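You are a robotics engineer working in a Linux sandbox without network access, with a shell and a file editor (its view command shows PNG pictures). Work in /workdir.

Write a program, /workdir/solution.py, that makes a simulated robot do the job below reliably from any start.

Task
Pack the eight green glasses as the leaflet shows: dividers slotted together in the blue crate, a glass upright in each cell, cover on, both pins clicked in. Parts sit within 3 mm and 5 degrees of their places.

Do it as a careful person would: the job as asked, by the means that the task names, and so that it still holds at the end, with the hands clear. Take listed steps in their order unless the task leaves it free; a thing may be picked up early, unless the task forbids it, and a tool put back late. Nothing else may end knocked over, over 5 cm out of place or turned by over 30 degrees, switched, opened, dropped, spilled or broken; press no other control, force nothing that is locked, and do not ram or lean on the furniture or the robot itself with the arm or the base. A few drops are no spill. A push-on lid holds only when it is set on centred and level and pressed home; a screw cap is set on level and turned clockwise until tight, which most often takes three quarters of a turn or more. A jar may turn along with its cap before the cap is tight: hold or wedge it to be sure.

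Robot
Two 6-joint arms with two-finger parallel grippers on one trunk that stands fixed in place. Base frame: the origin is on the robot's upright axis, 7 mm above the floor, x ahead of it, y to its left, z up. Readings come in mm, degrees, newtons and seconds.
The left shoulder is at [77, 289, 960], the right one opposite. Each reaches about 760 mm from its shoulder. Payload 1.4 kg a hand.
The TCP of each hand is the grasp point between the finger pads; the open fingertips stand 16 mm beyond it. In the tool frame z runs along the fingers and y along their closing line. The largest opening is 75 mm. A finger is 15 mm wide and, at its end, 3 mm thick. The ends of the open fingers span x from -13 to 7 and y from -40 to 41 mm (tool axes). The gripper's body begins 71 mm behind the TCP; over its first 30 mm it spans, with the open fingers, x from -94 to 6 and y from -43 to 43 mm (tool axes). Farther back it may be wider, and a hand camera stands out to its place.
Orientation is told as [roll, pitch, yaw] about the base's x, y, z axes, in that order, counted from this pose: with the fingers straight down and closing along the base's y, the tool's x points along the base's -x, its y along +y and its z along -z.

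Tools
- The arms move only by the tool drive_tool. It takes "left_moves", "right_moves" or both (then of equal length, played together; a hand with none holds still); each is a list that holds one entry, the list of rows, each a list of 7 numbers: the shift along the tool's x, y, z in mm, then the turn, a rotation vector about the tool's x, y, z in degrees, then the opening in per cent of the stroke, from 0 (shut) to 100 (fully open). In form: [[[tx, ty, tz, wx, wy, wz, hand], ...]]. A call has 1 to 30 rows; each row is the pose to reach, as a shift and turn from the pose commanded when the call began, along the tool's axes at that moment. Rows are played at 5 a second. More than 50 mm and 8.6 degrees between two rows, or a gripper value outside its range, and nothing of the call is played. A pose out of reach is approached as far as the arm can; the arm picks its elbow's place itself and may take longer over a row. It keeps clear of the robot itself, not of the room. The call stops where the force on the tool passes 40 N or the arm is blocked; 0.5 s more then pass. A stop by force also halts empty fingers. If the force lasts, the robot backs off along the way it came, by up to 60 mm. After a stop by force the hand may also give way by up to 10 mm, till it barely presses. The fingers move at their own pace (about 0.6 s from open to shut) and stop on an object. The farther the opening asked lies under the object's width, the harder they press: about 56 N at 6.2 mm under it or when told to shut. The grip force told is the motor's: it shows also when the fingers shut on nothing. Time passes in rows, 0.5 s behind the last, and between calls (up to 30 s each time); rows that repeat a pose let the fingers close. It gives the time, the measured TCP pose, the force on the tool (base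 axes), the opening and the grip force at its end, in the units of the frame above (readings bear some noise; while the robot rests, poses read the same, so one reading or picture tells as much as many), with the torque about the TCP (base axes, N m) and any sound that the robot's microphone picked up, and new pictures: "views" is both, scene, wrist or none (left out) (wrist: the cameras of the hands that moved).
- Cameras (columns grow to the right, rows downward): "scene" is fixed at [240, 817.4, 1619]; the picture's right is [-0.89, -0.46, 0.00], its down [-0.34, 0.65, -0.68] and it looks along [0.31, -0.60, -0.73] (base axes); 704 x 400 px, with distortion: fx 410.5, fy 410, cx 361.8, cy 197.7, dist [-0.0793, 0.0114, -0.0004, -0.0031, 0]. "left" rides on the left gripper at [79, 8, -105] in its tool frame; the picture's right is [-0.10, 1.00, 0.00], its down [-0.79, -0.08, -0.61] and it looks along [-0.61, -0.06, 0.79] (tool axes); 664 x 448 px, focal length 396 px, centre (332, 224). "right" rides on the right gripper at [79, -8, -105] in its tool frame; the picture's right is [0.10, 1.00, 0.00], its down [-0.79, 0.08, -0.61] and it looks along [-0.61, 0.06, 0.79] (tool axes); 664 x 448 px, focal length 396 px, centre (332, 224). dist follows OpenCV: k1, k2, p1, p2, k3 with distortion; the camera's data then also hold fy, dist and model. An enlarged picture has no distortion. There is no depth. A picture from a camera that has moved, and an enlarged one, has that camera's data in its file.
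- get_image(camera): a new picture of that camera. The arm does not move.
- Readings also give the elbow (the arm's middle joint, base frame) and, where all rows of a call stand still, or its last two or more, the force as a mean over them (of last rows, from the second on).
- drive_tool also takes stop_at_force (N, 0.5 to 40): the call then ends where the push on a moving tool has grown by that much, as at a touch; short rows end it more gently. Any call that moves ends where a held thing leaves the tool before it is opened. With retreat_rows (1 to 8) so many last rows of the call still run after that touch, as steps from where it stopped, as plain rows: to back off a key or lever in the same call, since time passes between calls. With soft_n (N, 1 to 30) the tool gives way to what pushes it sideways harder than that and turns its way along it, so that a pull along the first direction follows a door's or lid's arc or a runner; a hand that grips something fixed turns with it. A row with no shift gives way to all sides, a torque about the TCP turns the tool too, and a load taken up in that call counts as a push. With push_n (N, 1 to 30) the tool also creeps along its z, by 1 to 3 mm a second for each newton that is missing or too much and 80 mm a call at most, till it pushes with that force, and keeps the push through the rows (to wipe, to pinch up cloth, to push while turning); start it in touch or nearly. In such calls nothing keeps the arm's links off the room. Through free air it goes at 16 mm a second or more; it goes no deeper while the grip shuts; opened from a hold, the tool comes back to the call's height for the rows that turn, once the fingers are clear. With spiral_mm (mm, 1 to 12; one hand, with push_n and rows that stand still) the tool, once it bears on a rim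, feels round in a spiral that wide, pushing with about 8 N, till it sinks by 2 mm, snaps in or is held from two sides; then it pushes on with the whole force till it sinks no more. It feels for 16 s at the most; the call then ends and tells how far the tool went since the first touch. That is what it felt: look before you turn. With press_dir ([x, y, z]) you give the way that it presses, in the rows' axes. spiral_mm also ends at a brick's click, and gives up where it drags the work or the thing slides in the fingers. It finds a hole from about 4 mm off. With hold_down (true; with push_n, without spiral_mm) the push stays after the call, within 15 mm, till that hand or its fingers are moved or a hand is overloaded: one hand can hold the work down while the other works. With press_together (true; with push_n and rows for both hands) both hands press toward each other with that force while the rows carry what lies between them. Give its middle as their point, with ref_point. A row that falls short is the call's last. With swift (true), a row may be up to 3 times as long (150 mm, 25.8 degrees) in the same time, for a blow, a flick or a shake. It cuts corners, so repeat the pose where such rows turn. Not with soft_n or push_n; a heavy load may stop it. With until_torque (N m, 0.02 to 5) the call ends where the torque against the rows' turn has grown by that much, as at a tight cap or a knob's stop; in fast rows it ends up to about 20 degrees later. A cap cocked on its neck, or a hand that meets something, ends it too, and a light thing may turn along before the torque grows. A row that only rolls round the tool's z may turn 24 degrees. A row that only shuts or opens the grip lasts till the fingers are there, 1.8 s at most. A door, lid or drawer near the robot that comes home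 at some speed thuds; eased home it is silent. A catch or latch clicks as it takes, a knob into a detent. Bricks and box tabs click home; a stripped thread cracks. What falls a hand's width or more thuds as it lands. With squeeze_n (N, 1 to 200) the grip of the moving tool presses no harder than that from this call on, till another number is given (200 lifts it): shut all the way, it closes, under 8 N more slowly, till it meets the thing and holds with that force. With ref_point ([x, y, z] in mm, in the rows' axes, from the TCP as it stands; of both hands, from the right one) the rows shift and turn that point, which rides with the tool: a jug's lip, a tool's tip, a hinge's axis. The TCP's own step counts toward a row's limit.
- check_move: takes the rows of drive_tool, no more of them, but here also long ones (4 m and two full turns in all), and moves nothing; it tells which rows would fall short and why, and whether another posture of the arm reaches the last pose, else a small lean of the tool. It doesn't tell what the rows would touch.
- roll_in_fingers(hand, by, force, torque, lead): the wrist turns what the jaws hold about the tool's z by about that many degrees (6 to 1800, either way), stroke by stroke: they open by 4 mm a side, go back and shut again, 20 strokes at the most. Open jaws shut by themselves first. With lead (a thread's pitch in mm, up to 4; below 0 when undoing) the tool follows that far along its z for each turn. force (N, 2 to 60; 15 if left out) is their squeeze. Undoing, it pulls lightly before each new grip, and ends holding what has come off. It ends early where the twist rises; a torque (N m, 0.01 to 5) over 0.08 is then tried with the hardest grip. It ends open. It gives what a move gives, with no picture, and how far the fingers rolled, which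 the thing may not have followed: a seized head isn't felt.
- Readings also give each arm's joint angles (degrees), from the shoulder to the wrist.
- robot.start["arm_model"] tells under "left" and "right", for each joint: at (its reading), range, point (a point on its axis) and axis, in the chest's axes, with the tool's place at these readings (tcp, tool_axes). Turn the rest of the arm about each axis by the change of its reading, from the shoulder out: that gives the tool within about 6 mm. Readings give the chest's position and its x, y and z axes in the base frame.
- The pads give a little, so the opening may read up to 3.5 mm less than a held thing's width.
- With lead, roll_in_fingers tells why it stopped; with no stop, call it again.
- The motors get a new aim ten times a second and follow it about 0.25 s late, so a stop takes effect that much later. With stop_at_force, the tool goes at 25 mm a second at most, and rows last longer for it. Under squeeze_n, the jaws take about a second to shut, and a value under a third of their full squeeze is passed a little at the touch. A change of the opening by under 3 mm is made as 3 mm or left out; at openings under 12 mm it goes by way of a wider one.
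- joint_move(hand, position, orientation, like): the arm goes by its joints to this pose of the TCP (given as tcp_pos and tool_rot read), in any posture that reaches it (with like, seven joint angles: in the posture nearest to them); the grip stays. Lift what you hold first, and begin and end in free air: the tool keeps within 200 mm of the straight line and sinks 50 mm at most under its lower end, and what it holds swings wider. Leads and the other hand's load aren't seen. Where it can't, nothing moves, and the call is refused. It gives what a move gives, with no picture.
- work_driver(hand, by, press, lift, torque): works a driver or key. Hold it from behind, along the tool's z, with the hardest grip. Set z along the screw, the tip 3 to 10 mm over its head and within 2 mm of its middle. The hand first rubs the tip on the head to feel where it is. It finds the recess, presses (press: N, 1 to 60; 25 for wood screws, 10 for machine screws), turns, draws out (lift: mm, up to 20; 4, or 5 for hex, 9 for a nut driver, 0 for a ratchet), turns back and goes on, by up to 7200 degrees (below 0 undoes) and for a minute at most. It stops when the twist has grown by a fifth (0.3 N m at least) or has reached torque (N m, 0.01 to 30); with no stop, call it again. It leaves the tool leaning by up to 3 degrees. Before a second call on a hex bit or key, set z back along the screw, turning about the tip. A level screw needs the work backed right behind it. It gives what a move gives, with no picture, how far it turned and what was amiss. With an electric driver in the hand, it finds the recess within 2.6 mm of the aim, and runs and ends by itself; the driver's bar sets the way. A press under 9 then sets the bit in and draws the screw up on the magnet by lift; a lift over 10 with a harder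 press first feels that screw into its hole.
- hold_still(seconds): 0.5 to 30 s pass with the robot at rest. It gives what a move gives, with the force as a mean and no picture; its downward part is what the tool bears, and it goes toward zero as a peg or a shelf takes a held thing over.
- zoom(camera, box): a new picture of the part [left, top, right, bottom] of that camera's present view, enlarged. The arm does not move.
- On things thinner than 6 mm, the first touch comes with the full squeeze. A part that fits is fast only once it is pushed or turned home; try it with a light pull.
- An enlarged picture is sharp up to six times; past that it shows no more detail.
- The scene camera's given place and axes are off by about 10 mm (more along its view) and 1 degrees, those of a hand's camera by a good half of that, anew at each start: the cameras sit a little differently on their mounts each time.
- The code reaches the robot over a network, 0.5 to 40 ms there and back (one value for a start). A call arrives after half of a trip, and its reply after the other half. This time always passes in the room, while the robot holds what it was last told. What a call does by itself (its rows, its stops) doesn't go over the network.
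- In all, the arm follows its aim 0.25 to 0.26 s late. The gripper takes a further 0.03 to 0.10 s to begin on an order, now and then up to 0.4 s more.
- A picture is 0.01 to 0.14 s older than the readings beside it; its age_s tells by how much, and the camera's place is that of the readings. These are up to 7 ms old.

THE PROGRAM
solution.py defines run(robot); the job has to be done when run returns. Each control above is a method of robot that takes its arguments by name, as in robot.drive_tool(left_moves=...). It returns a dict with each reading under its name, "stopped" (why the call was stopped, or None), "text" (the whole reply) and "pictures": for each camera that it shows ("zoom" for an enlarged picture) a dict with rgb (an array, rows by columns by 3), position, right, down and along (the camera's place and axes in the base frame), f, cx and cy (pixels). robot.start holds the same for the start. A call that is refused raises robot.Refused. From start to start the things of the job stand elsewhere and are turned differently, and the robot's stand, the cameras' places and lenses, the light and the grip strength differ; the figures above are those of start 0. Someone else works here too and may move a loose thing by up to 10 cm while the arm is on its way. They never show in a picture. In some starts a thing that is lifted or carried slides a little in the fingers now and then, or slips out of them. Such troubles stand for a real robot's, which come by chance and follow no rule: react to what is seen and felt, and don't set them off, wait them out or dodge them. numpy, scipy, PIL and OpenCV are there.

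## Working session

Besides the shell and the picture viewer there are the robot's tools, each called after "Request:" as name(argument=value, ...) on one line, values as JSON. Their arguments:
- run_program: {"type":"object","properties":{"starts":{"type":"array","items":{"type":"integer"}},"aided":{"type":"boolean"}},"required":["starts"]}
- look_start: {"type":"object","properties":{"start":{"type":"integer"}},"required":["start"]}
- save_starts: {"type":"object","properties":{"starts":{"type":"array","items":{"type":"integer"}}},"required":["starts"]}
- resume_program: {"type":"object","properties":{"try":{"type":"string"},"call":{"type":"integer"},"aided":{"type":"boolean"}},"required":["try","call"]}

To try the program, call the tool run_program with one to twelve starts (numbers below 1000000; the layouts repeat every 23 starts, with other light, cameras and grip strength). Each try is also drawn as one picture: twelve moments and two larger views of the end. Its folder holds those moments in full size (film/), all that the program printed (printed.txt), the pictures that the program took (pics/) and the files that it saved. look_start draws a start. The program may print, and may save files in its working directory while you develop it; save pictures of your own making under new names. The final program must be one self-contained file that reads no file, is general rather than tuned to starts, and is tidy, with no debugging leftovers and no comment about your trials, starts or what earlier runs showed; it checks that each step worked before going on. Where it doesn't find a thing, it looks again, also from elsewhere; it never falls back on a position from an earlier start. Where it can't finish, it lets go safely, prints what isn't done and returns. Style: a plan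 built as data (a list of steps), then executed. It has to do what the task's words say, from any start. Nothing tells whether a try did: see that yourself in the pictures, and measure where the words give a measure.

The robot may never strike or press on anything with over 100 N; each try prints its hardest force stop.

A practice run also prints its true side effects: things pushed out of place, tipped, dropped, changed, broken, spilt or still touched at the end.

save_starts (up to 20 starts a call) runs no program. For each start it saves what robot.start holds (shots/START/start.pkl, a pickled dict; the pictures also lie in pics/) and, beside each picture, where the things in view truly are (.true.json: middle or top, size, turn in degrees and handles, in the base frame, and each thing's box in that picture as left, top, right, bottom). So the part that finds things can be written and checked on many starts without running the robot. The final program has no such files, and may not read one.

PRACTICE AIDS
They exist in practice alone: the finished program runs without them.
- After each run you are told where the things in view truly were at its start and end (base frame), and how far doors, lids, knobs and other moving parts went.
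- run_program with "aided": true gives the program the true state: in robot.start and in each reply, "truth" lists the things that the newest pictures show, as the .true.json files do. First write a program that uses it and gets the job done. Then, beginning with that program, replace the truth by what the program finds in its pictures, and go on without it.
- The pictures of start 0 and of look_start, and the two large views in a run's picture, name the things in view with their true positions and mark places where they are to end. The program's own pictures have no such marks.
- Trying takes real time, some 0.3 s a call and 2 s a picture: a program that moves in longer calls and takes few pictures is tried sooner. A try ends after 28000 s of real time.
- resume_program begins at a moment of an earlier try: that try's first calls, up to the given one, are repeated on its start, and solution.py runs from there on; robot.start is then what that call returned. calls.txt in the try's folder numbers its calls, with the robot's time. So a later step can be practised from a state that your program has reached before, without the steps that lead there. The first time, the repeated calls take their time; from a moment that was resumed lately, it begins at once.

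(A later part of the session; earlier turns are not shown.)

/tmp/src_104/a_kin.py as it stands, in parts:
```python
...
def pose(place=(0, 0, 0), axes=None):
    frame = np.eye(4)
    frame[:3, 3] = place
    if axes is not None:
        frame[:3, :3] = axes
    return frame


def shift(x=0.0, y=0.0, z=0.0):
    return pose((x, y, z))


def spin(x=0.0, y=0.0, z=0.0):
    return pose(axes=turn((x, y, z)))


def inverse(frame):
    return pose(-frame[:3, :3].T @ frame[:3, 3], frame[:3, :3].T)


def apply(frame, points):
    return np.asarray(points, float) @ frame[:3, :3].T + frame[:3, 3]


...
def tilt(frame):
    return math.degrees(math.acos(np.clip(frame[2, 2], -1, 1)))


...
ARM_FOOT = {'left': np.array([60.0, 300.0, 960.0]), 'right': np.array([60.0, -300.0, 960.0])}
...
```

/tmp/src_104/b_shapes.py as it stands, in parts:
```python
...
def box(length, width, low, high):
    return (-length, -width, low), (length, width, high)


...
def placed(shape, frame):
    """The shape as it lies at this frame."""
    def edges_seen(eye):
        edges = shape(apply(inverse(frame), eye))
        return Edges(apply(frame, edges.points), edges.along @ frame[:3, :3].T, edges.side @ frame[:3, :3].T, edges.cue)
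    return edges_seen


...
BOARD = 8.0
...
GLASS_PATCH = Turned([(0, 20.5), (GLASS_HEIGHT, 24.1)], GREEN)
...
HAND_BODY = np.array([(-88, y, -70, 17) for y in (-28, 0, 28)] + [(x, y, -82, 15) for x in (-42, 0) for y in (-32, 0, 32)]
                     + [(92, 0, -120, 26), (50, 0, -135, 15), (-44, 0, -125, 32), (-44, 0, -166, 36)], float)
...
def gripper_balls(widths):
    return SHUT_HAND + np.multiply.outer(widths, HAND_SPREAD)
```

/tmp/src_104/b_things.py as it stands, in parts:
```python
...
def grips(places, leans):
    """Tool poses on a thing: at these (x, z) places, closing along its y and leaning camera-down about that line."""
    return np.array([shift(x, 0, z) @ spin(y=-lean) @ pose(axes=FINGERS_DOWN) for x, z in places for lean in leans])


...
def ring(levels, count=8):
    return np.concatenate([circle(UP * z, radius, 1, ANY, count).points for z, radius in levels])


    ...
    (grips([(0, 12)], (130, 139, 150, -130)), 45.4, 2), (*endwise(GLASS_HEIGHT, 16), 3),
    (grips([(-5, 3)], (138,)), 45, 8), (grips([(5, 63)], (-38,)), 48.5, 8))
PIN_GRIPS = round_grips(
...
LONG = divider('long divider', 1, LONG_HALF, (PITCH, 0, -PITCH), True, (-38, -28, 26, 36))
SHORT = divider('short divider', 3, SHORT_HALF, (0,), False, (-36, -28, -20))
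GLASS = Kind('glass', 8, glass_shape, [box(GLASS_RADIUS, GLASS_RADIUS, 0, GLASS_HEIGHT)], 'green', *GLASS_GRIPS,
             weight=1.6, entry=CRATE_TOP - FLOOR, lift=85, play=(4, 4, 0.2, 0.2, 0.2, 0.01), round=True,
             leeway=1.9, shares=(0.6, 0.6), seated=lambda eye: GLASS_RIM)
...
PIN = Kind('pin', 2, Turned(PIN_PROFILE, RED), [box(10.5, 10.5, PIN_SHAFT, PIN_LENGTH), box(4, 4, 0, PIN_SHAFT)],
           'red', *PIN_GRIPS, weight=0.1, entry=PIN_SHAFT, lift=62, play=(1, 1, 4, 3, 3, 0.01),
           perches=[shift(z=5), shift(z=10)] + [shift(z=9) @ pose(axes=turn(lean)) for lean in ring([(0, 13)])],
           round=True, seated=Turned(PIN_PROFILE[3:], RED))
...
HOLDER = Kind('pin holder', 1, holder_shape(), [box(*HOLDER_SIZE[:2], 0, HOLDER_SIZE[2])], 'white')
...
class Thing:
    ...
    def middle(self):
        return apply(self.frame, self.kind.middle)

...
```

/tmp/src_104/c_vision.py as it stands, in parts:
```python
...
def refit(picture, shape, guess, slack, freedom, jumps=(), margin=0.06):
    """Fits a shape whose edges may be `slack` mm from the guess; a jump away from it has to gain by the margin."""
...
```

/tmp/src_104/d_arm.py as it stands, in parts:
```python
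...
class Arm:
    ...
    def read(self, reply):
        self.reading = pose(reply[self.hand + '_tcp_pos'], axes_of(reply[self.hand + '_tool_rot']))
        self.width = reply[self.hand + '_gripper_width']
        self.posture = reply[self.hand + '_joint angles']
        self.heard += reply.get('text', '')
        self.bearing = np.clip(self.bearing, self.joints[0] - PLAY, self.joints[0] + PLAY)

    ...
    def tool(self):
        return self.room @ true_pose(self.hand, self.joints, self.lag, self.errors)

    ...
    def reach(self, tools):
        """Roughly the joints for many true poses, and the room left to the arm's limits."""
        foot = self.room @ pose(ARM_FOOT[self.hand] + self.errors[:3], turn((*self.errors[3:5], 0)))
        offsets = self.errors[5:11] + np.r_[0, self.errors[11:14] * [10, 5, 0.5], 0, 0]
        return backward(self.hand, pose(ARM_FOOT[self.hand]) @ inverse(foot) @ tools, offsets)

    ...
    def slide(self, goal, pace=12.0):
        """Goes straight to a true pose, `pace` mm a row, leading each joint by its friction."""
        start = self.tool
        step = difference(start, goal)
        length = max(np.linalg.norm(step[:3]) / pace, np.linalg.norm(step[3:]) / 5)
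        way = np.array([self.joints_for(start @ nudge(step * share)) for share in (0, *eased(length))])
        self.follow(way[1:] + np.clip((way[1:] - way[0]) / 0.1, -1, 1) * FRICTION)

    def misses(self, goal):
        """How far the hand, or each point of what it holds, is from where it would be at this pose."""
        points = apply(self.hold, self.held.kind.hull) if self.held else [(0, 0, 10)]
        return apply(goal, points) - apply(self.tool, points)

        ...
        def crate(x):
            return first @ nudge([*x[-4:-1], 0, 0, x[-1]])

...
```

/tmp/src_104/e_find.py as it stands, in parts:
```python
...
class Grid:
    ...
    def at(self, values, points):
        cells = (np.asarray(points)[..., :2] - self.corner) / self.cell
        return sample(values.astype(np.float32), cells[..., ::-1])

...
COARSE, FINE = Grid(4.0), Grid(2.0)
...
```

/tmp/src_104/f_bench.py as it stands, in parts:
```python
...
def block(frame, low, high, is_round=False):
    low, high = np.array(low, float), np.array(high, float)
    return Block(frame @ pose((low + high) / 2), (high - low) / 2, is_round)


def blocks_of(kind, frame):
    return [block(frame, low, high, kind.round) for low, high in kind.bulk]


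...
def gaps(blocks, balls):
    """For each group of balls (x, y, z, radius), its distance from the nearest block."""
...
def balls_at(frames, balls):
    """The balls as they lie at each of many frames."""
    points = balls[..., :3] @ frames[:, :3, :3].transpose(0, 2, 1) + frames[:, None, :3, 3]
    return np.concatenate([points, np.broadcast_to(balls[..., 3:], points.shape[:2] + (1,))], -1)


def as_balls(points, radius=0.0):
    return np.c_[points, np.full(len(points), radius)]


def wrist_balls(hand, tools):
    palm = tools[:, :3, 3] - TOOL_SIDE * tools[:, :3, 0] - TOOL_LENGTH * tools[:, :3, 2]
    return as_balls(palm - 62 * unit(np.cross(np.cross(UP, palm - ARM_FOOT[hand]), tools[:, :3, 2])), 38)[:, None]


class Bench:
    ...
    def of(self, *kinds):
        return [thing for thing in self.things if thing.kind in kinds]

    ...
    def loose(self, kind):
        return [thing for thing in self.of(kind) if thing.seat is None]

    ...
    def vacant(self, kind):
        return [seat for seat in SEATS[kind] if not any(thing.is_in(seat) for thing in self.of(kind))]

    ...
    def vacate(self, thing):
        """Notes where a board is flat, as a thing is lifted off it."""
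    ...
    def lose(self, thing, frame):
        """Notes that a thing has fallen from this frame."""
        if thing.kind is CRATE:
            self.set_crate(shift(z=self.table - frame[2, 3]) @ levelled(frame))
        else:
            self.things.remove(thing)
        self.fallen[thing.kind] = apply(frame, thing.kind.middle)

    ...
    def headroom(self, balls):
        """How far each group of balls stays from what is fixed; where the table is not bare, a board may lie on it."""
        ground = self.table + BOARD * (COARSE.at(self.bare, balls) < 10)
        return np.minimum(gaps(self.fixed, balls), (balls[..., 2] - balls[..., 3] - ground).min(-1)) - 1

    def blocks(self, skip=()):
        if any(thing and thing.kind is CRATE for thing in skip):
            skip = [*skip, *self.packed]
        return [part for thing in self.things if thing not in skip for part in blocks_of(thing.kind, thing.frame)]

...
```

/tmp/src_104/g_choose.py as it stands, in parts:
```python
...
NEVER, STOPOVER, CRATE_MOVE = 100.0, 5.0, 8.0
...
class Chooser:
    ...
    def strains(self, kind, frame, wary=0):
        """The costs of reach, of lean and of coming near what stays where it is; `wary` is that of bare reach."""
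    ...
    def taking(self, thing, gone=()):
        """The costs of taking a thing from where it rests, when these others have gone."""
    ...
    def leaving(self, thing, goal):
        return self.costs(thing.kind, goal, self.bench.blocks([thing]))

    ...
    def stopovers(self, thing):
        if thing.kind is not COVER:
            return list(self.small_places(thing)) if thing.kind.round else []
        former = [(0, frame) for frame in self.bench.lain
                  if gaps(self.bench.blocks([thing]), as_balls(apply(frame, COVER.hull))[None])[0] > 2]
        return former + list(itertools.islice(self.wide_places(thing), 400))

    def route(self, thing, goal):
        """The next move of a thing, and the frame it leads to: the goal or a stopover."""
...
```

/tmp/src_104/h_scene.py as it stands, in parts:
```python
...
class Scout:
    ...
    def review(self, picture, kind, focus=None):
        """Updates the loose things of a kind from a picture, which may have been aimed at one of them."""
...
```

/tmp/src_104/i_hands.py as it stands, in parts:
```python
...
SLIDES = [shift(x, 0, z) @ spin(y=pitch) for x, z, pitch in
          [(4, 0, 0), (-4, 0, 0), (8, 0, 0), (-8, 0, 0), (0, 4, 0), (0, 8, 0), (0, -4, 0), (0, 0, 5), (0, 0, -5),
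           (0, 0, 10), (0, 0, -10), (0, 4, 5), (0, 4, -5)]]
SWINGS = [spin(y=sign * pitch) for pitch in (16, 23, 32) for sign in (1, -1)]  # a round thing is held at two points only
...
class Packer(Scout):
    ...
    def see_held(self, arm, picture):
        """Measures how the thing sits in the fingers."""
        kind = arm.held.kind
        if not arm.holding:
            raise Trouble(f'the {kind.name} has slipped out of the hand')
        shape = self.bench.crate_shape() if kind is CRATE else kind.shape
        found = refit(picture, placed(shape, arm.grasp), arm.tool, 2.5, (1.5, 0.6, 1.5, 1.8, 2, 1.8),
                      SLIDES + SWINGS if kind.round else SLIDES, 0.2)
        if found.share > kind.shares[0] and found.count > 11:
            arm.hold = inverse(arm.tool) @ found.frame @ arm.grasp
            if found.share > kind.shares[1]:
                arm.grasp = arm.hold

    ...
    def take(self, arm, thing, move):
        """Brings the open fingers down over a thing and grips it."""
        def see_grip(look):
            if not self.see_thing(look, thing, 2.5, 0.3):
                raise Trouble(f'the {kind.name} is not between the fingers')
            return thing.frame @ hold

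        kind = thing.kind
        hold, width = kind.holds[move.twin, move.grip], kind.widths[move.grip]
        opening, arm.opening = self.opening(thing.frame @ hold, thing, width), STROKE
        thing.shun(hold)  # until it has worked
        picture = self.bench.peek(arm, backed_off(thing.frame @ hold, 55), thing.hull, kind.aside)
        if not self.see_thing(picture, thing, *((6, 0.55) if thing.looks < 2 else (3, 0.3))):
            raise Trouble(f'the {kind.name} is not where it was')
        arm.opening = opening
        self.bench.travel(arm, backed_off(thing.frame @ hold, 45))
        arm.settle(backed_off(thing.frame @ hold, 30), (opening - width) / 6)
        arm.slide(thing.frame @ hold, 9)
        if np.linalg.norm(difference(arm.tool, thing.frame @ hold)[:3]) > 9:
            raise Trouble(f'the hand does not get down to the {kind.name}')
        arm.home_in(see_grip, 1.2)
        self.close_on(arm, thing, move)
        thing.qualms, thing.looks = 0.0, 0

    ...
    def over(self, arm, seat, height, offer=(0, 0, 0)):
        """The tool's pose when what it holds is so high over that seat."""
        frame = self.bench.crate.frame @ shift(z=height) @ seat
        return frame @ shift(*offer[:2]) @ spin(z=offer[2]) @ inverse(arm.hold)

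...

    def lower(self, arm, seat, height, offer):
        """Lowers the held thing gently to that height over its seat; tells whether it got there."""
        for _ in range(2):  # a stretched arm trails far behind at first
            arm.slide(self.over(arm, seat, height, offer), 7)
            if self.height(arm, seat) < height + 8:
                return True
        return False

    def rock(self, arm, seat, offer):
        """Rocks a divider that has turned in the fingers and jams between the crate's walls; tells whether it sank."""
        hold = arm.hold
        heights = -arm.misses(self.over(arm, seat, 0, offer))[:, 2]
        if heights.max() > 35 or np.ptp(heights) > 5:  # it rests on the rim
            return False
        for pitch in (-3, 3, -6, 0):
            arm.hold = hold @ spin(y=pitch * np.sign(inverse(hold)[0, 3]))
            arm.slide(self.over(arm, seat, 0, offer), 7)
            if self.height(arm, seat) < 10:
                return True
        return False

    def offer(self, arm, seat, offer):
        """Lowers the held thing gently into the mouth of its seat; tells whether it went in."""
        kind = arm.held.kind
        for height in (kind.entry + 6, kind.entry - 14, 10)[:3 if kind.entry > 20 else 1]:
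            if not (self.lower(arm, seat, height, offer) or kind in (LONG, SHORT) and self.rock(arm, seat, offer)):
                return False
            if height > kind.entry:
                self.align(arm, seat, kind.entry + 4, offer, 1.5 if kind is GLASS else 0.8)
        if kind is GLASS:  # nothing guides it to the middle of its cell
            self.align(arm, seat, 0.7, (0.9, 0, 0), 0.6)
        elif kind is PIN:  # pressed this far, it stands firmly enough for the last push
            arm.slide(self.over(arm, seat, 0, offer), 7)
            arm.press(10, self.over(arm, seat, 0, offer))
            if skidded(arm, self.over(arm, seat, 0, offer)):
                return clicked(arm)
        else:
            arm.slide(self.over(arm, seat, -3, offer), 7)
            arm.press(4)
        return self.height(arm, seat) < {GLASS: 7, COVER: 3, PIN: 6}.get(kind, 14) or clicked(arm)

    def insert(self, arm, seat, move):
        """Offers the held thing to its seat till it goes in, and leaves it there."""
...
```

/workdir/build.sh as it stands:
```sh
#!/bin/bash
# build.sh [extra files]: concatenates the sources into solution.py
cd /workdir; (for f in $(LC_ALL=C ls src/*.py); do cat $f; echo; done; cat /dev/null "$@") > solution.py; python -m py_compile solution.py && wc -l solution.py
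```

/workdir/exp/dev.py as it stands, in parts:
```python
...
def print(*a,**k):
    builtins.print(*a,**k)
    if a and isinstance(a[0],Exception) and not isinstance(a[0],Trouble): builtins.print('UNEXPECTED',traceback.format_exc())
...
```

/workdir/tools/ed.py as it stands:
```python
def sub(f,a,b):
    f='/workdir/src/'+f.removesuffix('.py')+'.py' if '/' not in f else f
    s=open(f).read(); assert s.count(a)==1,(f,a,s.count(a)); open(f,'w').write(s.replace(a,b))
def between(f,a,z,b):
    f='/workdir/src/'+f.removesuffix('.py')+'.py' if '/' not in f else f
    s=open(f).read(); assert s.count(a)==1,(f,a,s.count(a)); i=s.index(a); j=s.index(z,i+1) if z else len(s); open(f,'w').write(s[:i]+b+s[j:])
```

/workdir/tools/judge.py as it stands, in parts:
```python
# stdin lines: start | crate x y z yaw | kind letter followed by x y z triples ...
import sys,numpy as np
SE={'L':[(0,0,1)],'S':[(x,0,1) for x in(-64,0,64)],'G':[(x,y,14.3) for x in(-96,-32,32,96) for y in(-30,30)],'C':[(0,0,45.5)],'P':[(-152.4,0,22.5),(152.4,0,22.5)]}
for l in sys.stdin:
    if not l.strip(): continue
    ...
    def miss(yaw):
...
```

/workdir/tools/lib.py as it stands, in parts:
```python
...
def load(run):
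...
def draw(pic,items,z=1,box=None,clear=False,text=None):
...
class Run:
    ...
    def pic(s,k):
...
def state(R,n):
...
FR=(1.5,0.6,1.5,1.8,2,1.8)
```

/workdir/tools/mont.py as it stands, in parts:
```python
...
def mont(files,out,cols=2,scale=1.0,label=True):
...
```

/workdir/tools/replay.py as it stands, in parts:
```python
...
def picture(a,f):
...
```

```bash
cd /workdir && cat > /tmp/a.py <<'E'
import sys; sys.path.insert(0,'tools')
from lib import *
for run in ['runs/105_start307','runs/105_start302']+sorted(glob.glob('runs/103_*'))+sorted(glob.glob('runs/100_*')):
    D=pickle.load(open(run+'/dev.pkl','rb')); table=pickle.loads(list(D['states'].values())[-1])['bench']['table']; out=[]; last=None; rise=[]
    fits={k:f for k,who,e,f,g in D['fits'] if who=='see_crate'}
    for k,d in enumerate(D['pics']):
        h=(inverse(fits[k-1])@d['tool']@d['hold'])[2,3]-4 if d['held']=='glass' and k-1 in fits else None
        if h and 40<h<60 and (D['pics'][k-1]['tool']@d['hold'])[2,3]-table>70: out.append('%s%.0f:%.0f'%(d['hand'][0],np.hypot(*(d['tool'][:3,3]-ARM_FOOT[d['hand']])[:2]),h-48))
        if d['held']=='glass' and not D['pics'][k-1]['held']: rise.append(d['tool'][2,3]-D['pics'][k-1]['tool'][2,3]-85)
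    print(run[-12:],*sorted(out),'| rise %.1f'%np.median(rise),'| False',open(run+'/out.txt').read().count('offer -> False'))
E
python3 /tmp/a.py
```

```text
105_start307 l278:1 l334:2 l356:2 r460:4 r502:5 r508:2 r558:-0 r558:0 r559:2 r559:4 | rise 2.8 | False 8
105_start302 r361:2 r406:2 r411:2 r448:2 r466:3 r498:3 r521:2 r553:5 | rise -1.0 | False 0
103_start228 l414:4 l472:5 r443:3 r453:3 r508:2 r515:1 r574:5 r580:5 | rise -0.3 | False 1
103_start229 l441:3 l497:3 r490:4 r531:3 r531:3 r537:6 r579:4 r580:6 r621:7 | rise -0.9 | False 0
103_start230 l351:5 r406:2 r441:3 r458:3 r482:1 r489:5 r529:3 r530:6 r573:5 | rise 1.2 | False 1
103_start231 r293:2 r327:0 r351:2 r377:0 r409:2 r433:3 r471:4 r492:4 | rise 1.1 | False 2
103_start232 r377:0 r416:1 r428:2 r463:2 r464:2 r503:1 r511:2 r551:1 | rise -0.6 | False 0
103_start235 r382:3 r394:3 r415:2 r441:3 r447:3 r451:5 r472:3 r496:6 | rise 0.6 | False 0
103_start241 r435:5 r466:3 r491:2 r503:4 r516:1 r547:6 r552:5 r589:6 | rise 3.4 | False 0
103_start245 r332:1 r360:2 r390:2 r395:2 r415:3 r438:3 r444:2 r482:3 r483:4 | rise -0.9 | False 0
103_start246 l290:0 l320:1 r468:2 r508:3 r519:5 r552:2 r557:4 r604:6 | rise 3.2 | False 5
103_start247 r373:2 r403:2 r425:2 r443:3 r452:2 r488:2 r489:4 r531:4 | rise 0.5 | False 0
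103_start249 r406:3 r439:3 r459:4 r476:0 r491:5 r522:3 r524:4 r566:2 | rise -0.3 | False 0
103_start250 l505:3 r472:1 r487:3 r505:4 r533:6 r535:3 r542:3 r566:6 r589:6 | rise 2.9 | False 6
100_start210 l415:3 r361:2 r405:2 r412:3 r448:3 r463:3 r498:4 r520:4 r553:6 | rise -0.7 | False 0
100_start211 l306:1 l327:2 l361:-1 l381:0 l408:3 r509:2 r512:3 r574:2 r637:6 | rise 1.1 | False 1
100_start212 r380:1 r386:2 r403:2 r431:5 r440:4 r441:3 r461:4 r482:4 | rise -0.4 | False 31
100_start213 l346:3 l451:2 r354:2 r392:3 r408:2 r443:4 r467:4 r493:3 r552:6 | rise -2.2 | False 0
100_start214 l296:1 l323:3 r378:2 r419:2 r435:3 r436:2 r465:0 r517:4 r519:5 r574:5 | rise -1.1 | False 0
100_start215 l270:0 l323:1 l354:3 r462:3 r506:-1 r513:4 r548:1 r553:5 | rise 1.1 | False 0
100_start216 r299:1 r339:1 r349:1 r384:2 r391:3 r426:2 r441:3 r475:-2 | rise -0.9 | False 0
100_start217 r406:2 r439:2 r460:3 r478:3 r486:1 r522:3 r523:2 r564:1 | rise -1.5 | False 0
100_start218 r437:3 r467:4 r492:4 r504:4 r514:4 r547:4 r550:6 r590:6 | rise 0.4 | False 0
100_start219 l431:1 l451:1 l489:2 r464:3 r504:2 r504:2 r510:5 r549:5 r551:4 r593:6 | rise 1.2 | False 1
100_start220 l286:0 l298:1 l347:1 l358:2 r510:3 r551:4 r559:3 r560:5 r599:7 | rise 0.2 | False 0
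100_start221 l300:2 l302:1 l347:-0 l384:1 r538:4 r562:4 r591:6 r597:8 r599:5 r599:6 r600:6 r600:6 r619:7 | rise 2.2 | False 8
```

```bash
cd /workdir; ls runs/104_start302/pics | grep png | sort -n | tail -14 | tr '\n' ' '; cat > /tmp/a.py <<'E'
import sys; sys.path.insert(0,'tools')
from replay import *
import lib
R=Run('runs/105_start302'); n=max(R.D['states']); J=state(R,n); B=J.bench; a=J.arms['right']; J.busy=a; a.held=None; a.width=75
for t in B.loose(GLASS): B.vacate(t); B.lose(t,t.frame)
F=sorted(glob.glob('runs/104_start302/pics/*_right.png'),key=lambda f:int(os.path.basename(f)[:-10])); ims=[]
for f in F[-9:]:
    p=picture(a,f[:-4]); J.review(p,GLASS); L=B.loose(GLASS); ims.append(draw(p,[(GLASS_PATCH,t.frame) for t in L],text=f[-13:]))
    for t in L:
        C=J.chooser; s=C.strains(GLASS,t.frame); tk=C.taking(t); goal=B.crate.frame@B.vacant(GLASS)[0]; lv=C.leaving(t,goal)
        print(f[-13:],t.middle,t.frame[:3,2],'strain %.1f taking %.1f'%(s.min(),tk.min()),'grips',np.flatnonzero(tk.min((0,1))<NEVER),'leaving %.1f'%lv.min(),'stopovers',len(C.stopovers(t)))
        try: m,fr=C.route(t,goal); print('   ',m,fr[:3,3],tilt(fr))
        except Trouble as e: print('   ',e)
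        B.lose(t,t.frame)
mont(ims,'view/a.png',3,.6); print(len(GLASS.grips))
E
python3 /tmp/a.py
```

```text
517_right.png 521_right.png 524_right.png 533_right.png 535_right.png 537_right.png 539_right.png 541_right.png 543_right.png 547_right.png 552_right.png 556_right.png 560_right.png 564_right.png 537_right.png [ 727.61 -440.82  762.57] [ 0.91 -0.42 -0.01] strain 7.9 taking 100.0 grips [] leaving 0.7 stopovers 1596
    no hand can take the glass to its place
539_right.png [ 727.95 -438.07  765.79] [ 0.91 -0.42  0.03] strain 10.5 taking 100.0 grips [] leaving 0.7 stopovers 1615
    no hand can take the glass to its place
541_right.png [ 728.06 -437.86  766.97] [ 0.91 -0.42  0.04] strain 11.0 taking 100.0 grips [] leaving 0.7 stopovers 1615
    no hand can take the glass to its place
543_right.png [ 728.89 -441.91  763.45] [ 0.91 -0.42 -0.01] strain 7.3 taking 100.0 grips [] leaving 0.7 stopovers 1596
    no hand can take the glass to its place
547_right.png [ 728.23 -440.26  764.59] [ 0.91 -0.42  0.03] strain 11.8 taking 100.0 grips [] leaving 0.7 stopovers 1596
    no hand can take the glass to its place
552_right.png [ 728.14 -438.41  765.39] [ 0.9  -0.43  0.  ] strain 8.3 taking 100.0 grips [] leaving 0.7 stopovers 1615
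    no hand can take the glass to its place
556_right.png [ 724.96 -443.13  775.38] [-0.2   0.5  -0.84] strain 100.0 taking 100.0 grips [] leaving 0.7 stopovers 1596
    no hand can take the glass to its place
560_right.png [ 729.53 -439.32  764.44] [ 0.91 -0.41 -0.02] strain 5.4 taking 100.0 grips [] leaving 0.7 stopovers 1596
    no hand can take the glass to its place
564_right.png [ 728.79 -438.31  764.37] [ 0.91 -0.42  0.01] strain 10.3 taking 100.0 grips [] leaving 0.7 stopovers 1615
    no hand can take the glass to its place
48
```

View /workdir/view/a.png

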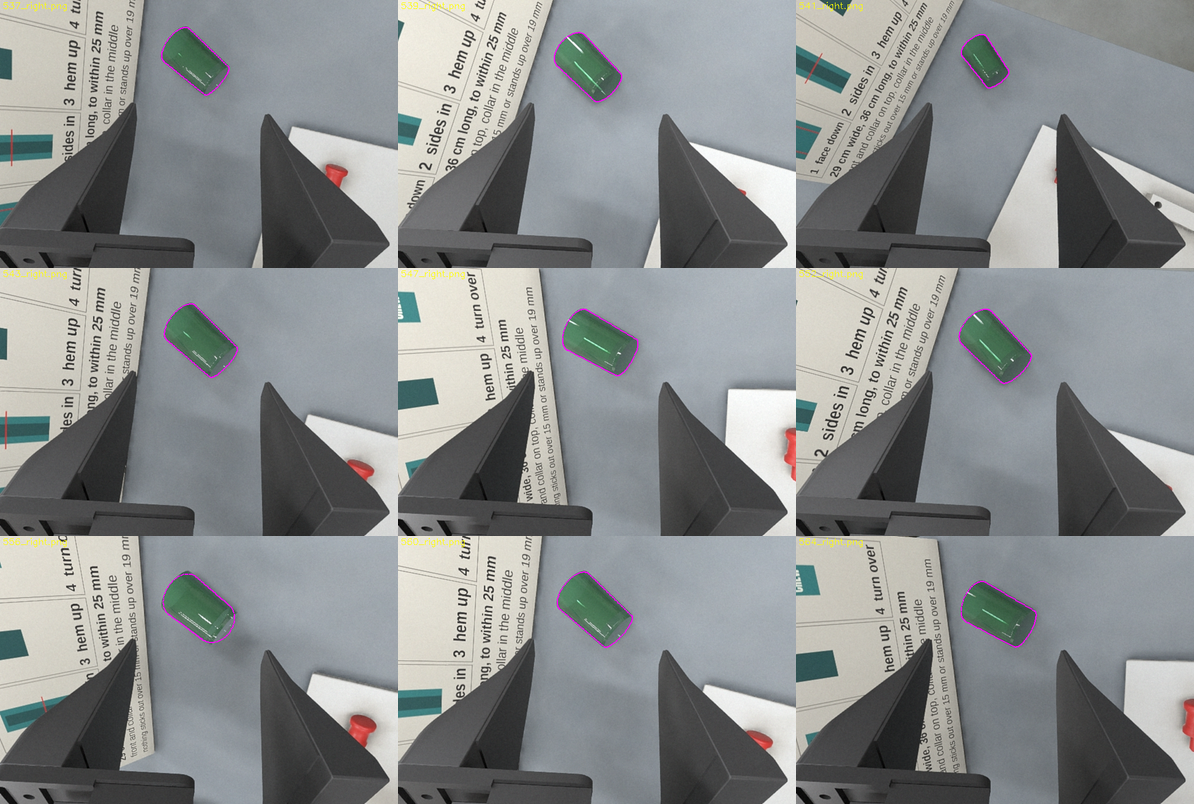

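```bash
cd /workdir && cat > /tmp/a.py <<'E'
import sys; sys.path.insert(0,'tools')
from replay import *
import lib
R=Run('runs/105_start302'); n=max(R.D['states']); J=state(R,n); B=J.bench; a=J.arms['right']; J.busy=a; a.held=None; a.width=75
for t in B.loose(GLASS): B.vacate(t); B.lose(t,t.frame)
for k in (539,543,560):
  p=picture(a,'runs/104_start302/pics/%d_right'%k); J.review(p,GLASS); t=B.loose(GLASS)[0]; C=J.chooser; s=C.strains(GLASS,t.frame)
  for arm,tw,g in np.argwhere(s<NEVER):
    T=(t.frame@GLASS.holds[tw,g])[None]; w=wrist_balls('right',T)
    print(k,tw,g,'%.1f'%s[arm,tw,g],'lean %.0f'%(180-tilt(T[0])),a.reach(T[0]),'wrist',w[0,0,:3]-[0,0,B.table],[(o.kind.name,o.middle.round(),round(gaps(blocks_of(o.kind,o.frame),w)[0],1)) for o in B.of(PIN,HOLDER) if gaps(blocks_of(o.kind,o.frame),w)[0]<30],'hand %.0f'%gaps(B.blocks([t]),balls_at(T,gripper_balls(52)))[0], 'body %.0f'%B.headroom(balls_at(T,HAND_BODY))[0])
  B.lose(t,t.frame)
print([(o.kind.name,o.middle.round(),round(tilt(o.frame))) for o in B.of(PIN,HOLDER)])
E
python3 /tmp/a.py
```

```text
539 17 46 11.2 lean 50 (array([-5.87, 77.31, 40.91, 17.94, 19.92,  4.66]), np.float64(15.151110838973175)) wrist [ 662.31 -363.04  216.29] [] hand -8 body 5
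539 18 46 10.5 lean 49 (array([-8.36, 73.4 , 48.77, 12.41, 11.5 , 10.  ]), np.float64(23.01314245526831)) wrist [ 649.72 -388.34  219.69] [] hand -9 body 5
539 19 46 10.8 lean 50 (array([-10.92,  71.08,  54.58,   7.04,   3.1 ,  15.47]), np.float64(28.816256797288844)) wrist [ 636.88 -413.56  218.72] [] hand -10 body 5
543 18 41 7.7 lean 48 (array([-9.09, 79.68, 36.69, 19.19, 10.63,  9.61]), np.float64(10.933030623560612)) wrist [ 662.02 -398.18  214.58] [] hand -7 body 2
543 18 46 10.0 lean 47 (array([-8.92, 76.25, 41.92, 18.43, 10.56,  9.94]), np.float64(16.159537184935715)) wrist [ 657.03 -395.48  220.61] [] hand -5 body 9
543 19 41 7.3 lean 49 (array([-11.49,  76.48,  44.22,  13.07,   2.51,  15.31]), np.float64(18.457368487825626)) wrist [ 649.75 -422.26  213.66] [] hand -8 body 1
543 19 46 10.0 lean 48 (array([-11.46,  73.41,  48.72,  12.6 ,   2.24,  15.39]), np.float64(22.95850681973237)) wrist [ 644.22 -420.75  219.67] [] hand -5 body 9
560 18 46 10.0 lean 47 (array([-8.82, 76.55, 40.79, 19.59, 10.12,  9.66]), np.float64(15.02972865057366)) wrist [ 658.36 -394.51  222.24] [] hand -2 body 12
560 19 41 5.4 lean 49 (array([-11.38,  76.79,  43.06,  14.3 ,   2.07,  15.05]), np.float64(17.297179344110617)) wrist [ 651.34 -421.34  215.23] [] hand -6 body 4
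560 19 46 9.9 lean 48 (array([-11.35,  73.67,  47.64,  13.79,   1.8 ,  15.12]), np.float64(21.884105296121056)) wrist [ 645.83 -419.92  221.27] [] hand -3 body 11
[('pin', array([ 549., -355.,  754.]), 88), ('pin', array([ 343., -410.,  755.]), 88), ('pin holder', array([ 391., -379.,  758.]), 0)]
```

```bash
cd /workdir && cat > /tmp/e.py <<'E'
import sys; sys.path.insert(0,'tools')
from ed import *
sub('src/d_arm.py','''    def misses(self, goal):
''','''    def sink(self, goal, pace):
        """Goes gently down to a true pose; tells whether it got there."""
        lead = 0.0
        for _ in range(2):
            self.slide(shift(z=-lead) @ goal, pace)
            short = -self.misses(goal)[:, 2].mean()
            if short < 8:
                return True
            lead = max(14 - short, 0)  # a stretched arm trails far behind
        return False

    def misses(self, goal):
''')
between('src/i_hands.py','    def lower(self, arm, seat, height, offer):','    def rock(self','')
sub('src/i_hands.py','''            if not (self.lower(arm, seat, height, offer) or kind in (LONG, SHORT) and self.rock(arm, seat, offer)):
''','''            sunk = arm.sink(self.over(arm, seat, height, offer), 7)
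            if not (sunk or kind in (LONG, SHORT) and self.rock(arm, seat, offer)):
''')
sub('src/i_hands.py','''        arm.slide(thing.frame @ hold, 9)
''','''        arm.sink(thing.frame @ hold, 9)
''')
sub('src/i_hands.py','''        found = refit(picture, placed(shape, arm.grasp), arm.tool, 2.5, (1.5, 0.6, 1.5, 1.8, 2, 1.8),
                      SLIDES + SWINGS if kind.round else SLIDES, 0.2)
''','''        sags = [pose(-depth * arm.tool[2, :3]) for depth in (10, 14, 18) if kind is GLASS]
        found = refit(picture, placed(shape, arm.grasp), arm.tool, 2.5, (1.5, 0.6, 1.5, 1.8, 2, 1.8),
                      SLIDES + SWINGS + sags if kind.round else SLIDES, 0.2)
''')
sub('src/b_things.py','''    (grips([(-5, 3)], (138,)), 45, 8), (grips([(5, 63)], (-38,)), 48.5, 8))''',
'''    (grips([(-5, 3)], (128, 133, 138)), 45, 8), (grips([(5, 63)], (-38, -43, -48)), 48.5, 8))''')
E
cat tools/ed.py; python3 /tmp/e.py; diff -r /tmp/src_104 src | head -80
```

```text
def sub(f,a,b):
    f='/workdir/src/'+f.removesuffix('.py')+'.py' if '/' not in f else f
    s=open(f).read(); assert s.count(a)==1,(f,a,s.count(a)); open(f,'w').write(s.replace(a,b))
def between(f,a,z,b):
    f='/workdir/src/'+f.removesuffix('.py')+'.py' if '/' not in f else f
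    s=open(f).read(); assert s.count(a)==1,(f,a,s.count(a)); i=s.index(a); j=s.index(z,i+1) if z else len(s); open(f,'w').write(s[:i]+b+s[j:])
diff -r /tmp/src_104/b_things.py src/b_things.py
92c92
<     (grips([(-5, 3)], (138,)), 45, 8), (grips([(5, 63)], (-38,)), 48.5, 8))
---
>     (grips([(-5, 3)], (128, 133, 138)), 45, 8), (grips([(5, 63)], (-38, -43, -48)), 48.5, 8))
diff -r /tmp/src_104/d_arm.py src/d_arm.py
145a146,156
>     def sink(self, goal, pace):
>         """Goes gently down to a true pose; tells whether it got there."""
>         lead = 0.0
>         for _ in range(2):
>             self.slide(shift(z=-lead) @ goal, pace)
>             short = -self.misses(goal)[:, 2].mean()
>             if short < 8:
>                 return True
>             lead = max(14 - short, 0)  # a stretched arm trails far behind
>         return False
> 
diff -r /tmp/src_104/i_hands.py src/i_hands.py
44a45
>         sags = [pose(-depth * arm.tool[2, :3]) for depth in (10, 14, 18) if kind is GLASS]
46c47
<                       SLIDES + SWINGS if kind.round else SLIDES, 0.2)
---
>                       SLIDES + SWINGS + sags if kind.round else SLIDES, 0.2)
74c75
<         arm.slide(thing.frame @ hold, 9)
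---
>         arm.sink(thing.frame @ hold, 9)
175,182d175
<     def lower(self, arm, seat, height, offer):
<         """Lowers the held thing gently to that height over its seat; tells whether it got there."""
<         for _ in range(2):  # a stretched arm trails far behind at first
<             arm.slide(self.over(arm, seat, height, offer), 7)
<             if self.height(arm, seat) < height + 8:
<                 return True
<         return False
< 
200c193,194
<             if not (self.lower(arm, seat, height, offer) or kind in (LONG, SHORT) and self.rock(arm, seat, offer)):
---
>             sunk = arm.sink(self.over(arm, seat, height, offer), 7)
>             if not (sunk or kind in (LONG, SHORT) and self.rock(arm, seat, offer)):
```

```bash
cd /workdir && cat > /tmp/a.py <<'E'
import sys; sys.path.insert(0,'tools')
from replay import *
import lib
from multiprocessing import Pool
def one(run):
    R=Run(run); out=[]; n=0; grasp=None; low=0
    for k,d in enumerate(R.P):
        if d['held']!='glass': grasp=None; continue
        p=R.pic(k); T=d['tool']; sh=placed(GLASS.shape,d['hold']); n+=1
        f0=refit(p,sh,T,2.5,FR,SLIDES+SWINGS,.2); f1=refit(p,sh,T,2.5,FR,SLIDES+SWINGS+[pose(-x*T[2,:3]) for x in(10,14,18)],.2); low+=f1.share<=.6
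        if f1.share!=f0.share: out.append('p%d %.2f>%.2f dz %.1f'%(k,f0.share,f1.share,(f1.frame@d['hold']-T@d['hold'])[2,3]))
    return run,n,low,out[:9]
with Pool(6) as P:
    for r in P.map(one,['runs/105_start307']+sorted(glob.glob('runs/103_*'))): print(*r)
R=Run('runs/105_start302'); n=max(R.D['states']); J=state(R,n); B=J.bench; a=J.arms['right']; J.busy=a; a.held=None; a.width=75
for t in B.loose(GLASS): B.vacate(t); B.lose(t,t.frame)
for k in (537,539,541,543,547,552,560,564):
  p=picture(a,'runs/104_start302/pics/%d_right'%k); J.review(p,GLASS); t=B.loose(GLASS)[0]; C=J.chooser; goal=B.crate.frame@B.vacant(GLASS)[0]
  try: m,fr=C.route(t,goal); T=t.frame@GLASS.holds[m.twin,m.grip]; print(k,'%.1f'%m.cost,m.grip,'lean %.0f room %.0f gap %.0f'%(180-tilt(T),a.reach(T)[1],gaps(B.blocks([t]),balls_at(T[None],gripper_balls(52)))[0]),fr[:3,3],tilt(fr))
  except Trouble as e: print('   ',e)
  B.lose(t,t.frame)
E
time python3 /tmp/a.py; nproc
```

```text
runs/105_start307 65 9 ['p146 0.41>0.82 dz -14.4', 'p147 0.33>0.81 dz -14.6', 'p148 0.33>0.70 dz -14.5', 'p149 0.29>0.73 dz -14.7', 'p150 0.36>0.61 dz -14.4', 'p151 0.32>0.73 dz -14.8', 'p152 0.36>0.73 dz -14.4', 'p154 0.36>0.82 dz -14.5', 'p155 0.31>0.70 dz -14.4']
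runs/103_start228 50 5 []
runs/103_start229 66 11 []
runs/103_start230 67 8 ['p133 0.57>0.78 dz -8.4', 'p134 0.54>0.75 dz -8.9', 'p135 0.31>0.83 dz -8.8', 'p136 0.65>0.82 dz -8.8']
runs/103_start231 54 0 []
runs/103_start232 53 1 []
runs/103_start235 54 0 []
runs/103_start241 57 12 []
runs/103_start245 59 5 []
runs/103_start246 50 8 []
runs/103_start247 53 5 []
runs/103_start249 52 1 []
runs/103_start250 57 8 []
    no hand can take the glass to its place
539 22.3 47 lean 45 room 17 gap 3 [ 392.49 -487.44  761.41] 88.0
541 23.3 47 lean 46 room 19 gap 2 [ 392.49 -487.44  761.41] 88.0
    no hand can take the glass to its place
547 25.5 47 lean 46 room 17 gap 0 [ 392.49 -487.44  761.41] 88.0
    no hand can take the glass to its place
    no hand can take the glass to its place
564 22.2 47 lean 45 room 14 gap 3 [ 392.49 -487.44  761.41] 88.0
2
real	1m18.818s
user	2m9.248s
sys	0m1.156s
```

```bash
cd /workdir && grep " p13[2-9]\] " runs/103_start230/out.txt | grep -v see_crate | cut -c1-130; cat > /tmp/a.py <<'E'
import sys; sys.path.insert(0,'tools')
from lib import *
from collections import Counter
from multiprocessing import Pool
def one(run):
    R=Run(run); rng=np.random.default_rng(1); c=Counter()
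    ns=[n for n in R.D['states'] if sum(k=='glass' and v['seat'] is not None for k,v in pickle.loads(R.D['states'][n])['things'])==7]
    J=state(R,ns[0]); B=J.bench; C=J.chooser
    for t in B.loose(GLASS): B.vacate(t); B.lose(t,t.frame)
    while sum(c.values())<60:
        o=B.stood[rng.integers(len(B.stood))]; p=o+(B.crate.frame[:3,3]-o)*rng.random()**2; p[:2]+=rng.normal(0,70,2)
        p[2]=B.table+BOARD*(COARSE.at(B.bare,p[None])[0]<1); t=Thing(GLASS,pose(p)@shift(z=23.2)@spin(z=rng.uniform(0,360))@spin(y=88)@shift(z=-33))
        if gaps(B.blocks()+[block(B.crate.frame,*box(135,67,0,70))]+B.clutter,as_balls(apply(t.frame,ring([(0,22),(22,23),(44,24),(66,24.5)],12)))[None])[0]<0: continue
        B.things.append(t)
        if C.strains(GLASS,t.frame).min()>=NEVER: c['far']+=1
        elif C.taking(t).min()<NEVER: c['ok']+=1
        elif C.taking(t,B.of(PIN)).min()<NEVER: c['pin']+=1
        else: c['other']+=1
        B.things.remove(t)
    return c
with Pool(2) as P: print(sum(P.map(one,sorted(glob.glob('runs/103_*'))),Counter()))
E
time python3 /tmp/a.py
```

```text
[431 601s p132]   fit see_thing 0.79 62 [ 0.3  0.2 -0.2  0.1  0.2  0. ]
[433 605s p132] take -> width 47.6 lag [-0.1  0.7 -0.8  0.2  0.   0.1]
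[435 607s p133]   fit see_held 0.57 31 [ 8.4  0.1  1.  -0.2  2.1  0. ]
[435 607s p133] see_held -> width 47.9 true-est [  1.5  -4.  -11.1] yaw 14.1 tilt 1/1.9
[437 613s p134]   fit see_held 0.54 29 [ 8.1  0.2  1.7 -0.1  1.6 -0.1]
[437 613s p134] see_held -> width 47.9 true-est [ 1.1  0.2 -8.3] yaw 14.0 tilt 0/0.9
[442 618s p135]   fit see_held 0.31 18 [ 0.9  0.  -1.2  0.6  0.5 -0.4]
[442 618s p135] see_held -> width 47.9 true-est [ 2.2  2.2 -8.2] yaw 14.3 tilt 1/0.5
[446 621s p136]   fit see_held 0.65 41 [ 1.6  0.4  9.4  0.7  2.4 -0.7]
[446 621s p136] see_held -> width 47.9 true-est [2.6 0.6 1.2] yaw 13.8 tilt 0/2.4
[449 623s p137]   fit see_held 0.64 39 [ 1.2  0.2 -0.9  0.4 -0.5 -0.6]
[449 623s p137] see_held -> width 47.9 true-est [ 1.2 -0.3 -0.4] yaw 13.9 tilt 3/1.0
[452 626s p138]   fit see_held 0.59 36 [-0.3  0.2 -0.2  0.1  0.7 -0.3]
[452 626s p138] see_held -> width 47.9 true-est [ 0.9 -0.1  0.1] yaw 13.8 tilt 3/0.5
[460 632s p139]   fit see_held 0.61 37 [ 1.5  0.  -0.6  0.3 -1.7 -0.3]
[460 632s p139] see_held -> width 47.9 true-est [0.5 0.4 0.4] yaw 13.9 tilt 3/2.4
Counter({'ok': 703, 'other': 8, 'far': 8, 'pin': 1})
real	0m2.534s
user	0m4.240s
sys	0m0.092s
```

```bash
cd /workdir && ./build.sh && python3 -c "import solution" && python3 tools/judge.py <<'E'
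300|420 -139 765 49|L 420 -139 766|S 379 -188 766 420 -139 766 462 -91 766|G 460 -48 780 464 -135 780 505 -86 780 380 -231 780 335 -192 780 419 -96 780 422 -183 780 378 -142 780|C 420 -139 811|P 321 -255 788 519 -25 788
301|376 37 761 -90|L 376 37 762|S 376 101 762 376 -27 762 376 37 762|G 407 69 775 346 133 775 406 132 775 346 69 775 407 5 775 348 -59 775 407 -59 775 347 4 775|C 376 38 806|P 377 -115 783 375 190 783
303|397 205 769 55|L 397 205 770|S 433 258 770 396 205 770 360 153 770|G 476 267 783 354 197 783 404 161 783 391 248 783 368 109 783 319 143 783 428 300 783 440 214 783|C 397 205 815|P 310 80 792 483 330 792
304|372 -13 766 114|L 372 -13 767|S 372 -13 767 346 46 767 397 -72 767|G 331 5 780 361 87 780 411 -31 780 386 28 780 305 63 780 438 -88 780 357 -55 780 383 -112 780|C 372 -13 811|P 310 127 788
305|363 15 755 83|L 363 15 756|S 371 79 756 355 -49 756 363 15 756|G 337 51 770 397 43 770 405 106 770 346 115 770 330 -13 770 380 -84 770 389 -21 770 321 -77 770|C 363 15 801|P 344 -136 778 382 166 778
306|338 74 761 -92|L 338 74 762|S 340 138 762 336 10 762 338 74 762|G 368 104 776 312 171 776 372 169 776 310 108 776 308 43 776 367 40 776 365 -23 776 306 -20 776|C 338 74 807|P 344 226 784 333 -78 784
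308|391 -82 756 -102|L 391 -82 757|S 378 -144 757 391 -81 757 404 -19 757|G 381 18 770 440 6 770 415 -118 770 401 -182 770 428 -56 770 367 -45 770 341 -170 770 355 -106 770|C 391 -82 801|P 423 67 778
309|426 1 763 93|L 425 1 764|S 428 -63 764 423 65 764 425 1 764|G 452 98 777 391 96 777 455 35 777 458 -30 777 394 31 777 461 -94 777 398 -33 777 400 -97 777|C 425 1 808|P 419 153 785 432 -152 785
310|427 59 768 95|L 427 59 769|S 421 123 769 426 59 769 432 -5 769|G 453 93 782 388 151 782 449 157 782 459 29 782 395 89 782 406 -40 782 399 24 782 464 -35 782|C 426 58 813|P 439 -93 790 414 211 790
311|491 45 756 -96|L 491 45 757|S 485 -18 757 491 45 757 498 109 757|G 471 143 770 466 80 770 526 74 770 518 11 770 512 -53 770 460 16 770 530 139 770 452 -47 770|C 491 46 802|P 476 -106 779 506 197 779
E
```

```text
2438 solution.py
300 L(1) 0.0 S(3) 0.9 G(8) 2.4 C(1) 0.5 P(2) 1.7  glasses [0.7 0.8 0.8 0.8 1.1 1.4 1.5 2.4]
301 L(1) 0.0 S(3) 0.4 G(8) 1.4 C(1) 1.1 P(2) 0.8  glasses [0.4 0.5 0.8 0.9 1.1 1.3 1.4 1.4]
303 L(1) 0.0 S(3) 1.0 G(8) 1.5 C(1) 0.5 P(2) 1.0  glasses [0.4 0.5 0.7 0.9 1.  1.3 1.4 1.5]
304 L(1) 0.0 S(3) 1.0 G(8) 1.7 C(1) 0.5 P(1) 0.9  glasses [0.6 0.7 0.8 0.8 0.9 1.1 1.1 1.7]
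305 L(1) 0.0 S(3) 0.5 G(8) 1.5 C(1) 0.5 P(2) 0.5  glasses [0.7 0.9 0.9 0.9 0.9 1.  1.1 1.5]
306 L(1) 0.0 S(3) 0.3 G(8) 1.8 C(1) 0.5 P(2) 0.8  glasses [0.8 0.9 0.9 1.2 1.3 1.4 1.6 1.8]
308 L(1) 0.0 S(3) 1.0 G(8) 2.1 C(1) 0.5 P(1) 0.5  glasses [0.7 0.8 0.9 0.9 1.  1.4 1.5 2.1]
309 L(1) 1.0 S(3) 1.0 G(8) 1.0 C(1) 1.1 P(2) 1.1  glasses [0.4 0.8 0.9 0.9 1.  1.  1.  1. ]
310 L(1) 0.0 S(3) 1.0 G(8) 1.8 C(1) 1.5 P(2) 0.7  glasses [0.3 0.8 0.8 1.  1.1 1.4 1.4 1.8]
311 L(1) 0.0 S(3) 0.8 G(8) 2.0 C(1) 1.1 P(2) 0.8  glasses [0.7 0.7 0.8 0.9 1.5 1.7 2.  2. ]
```

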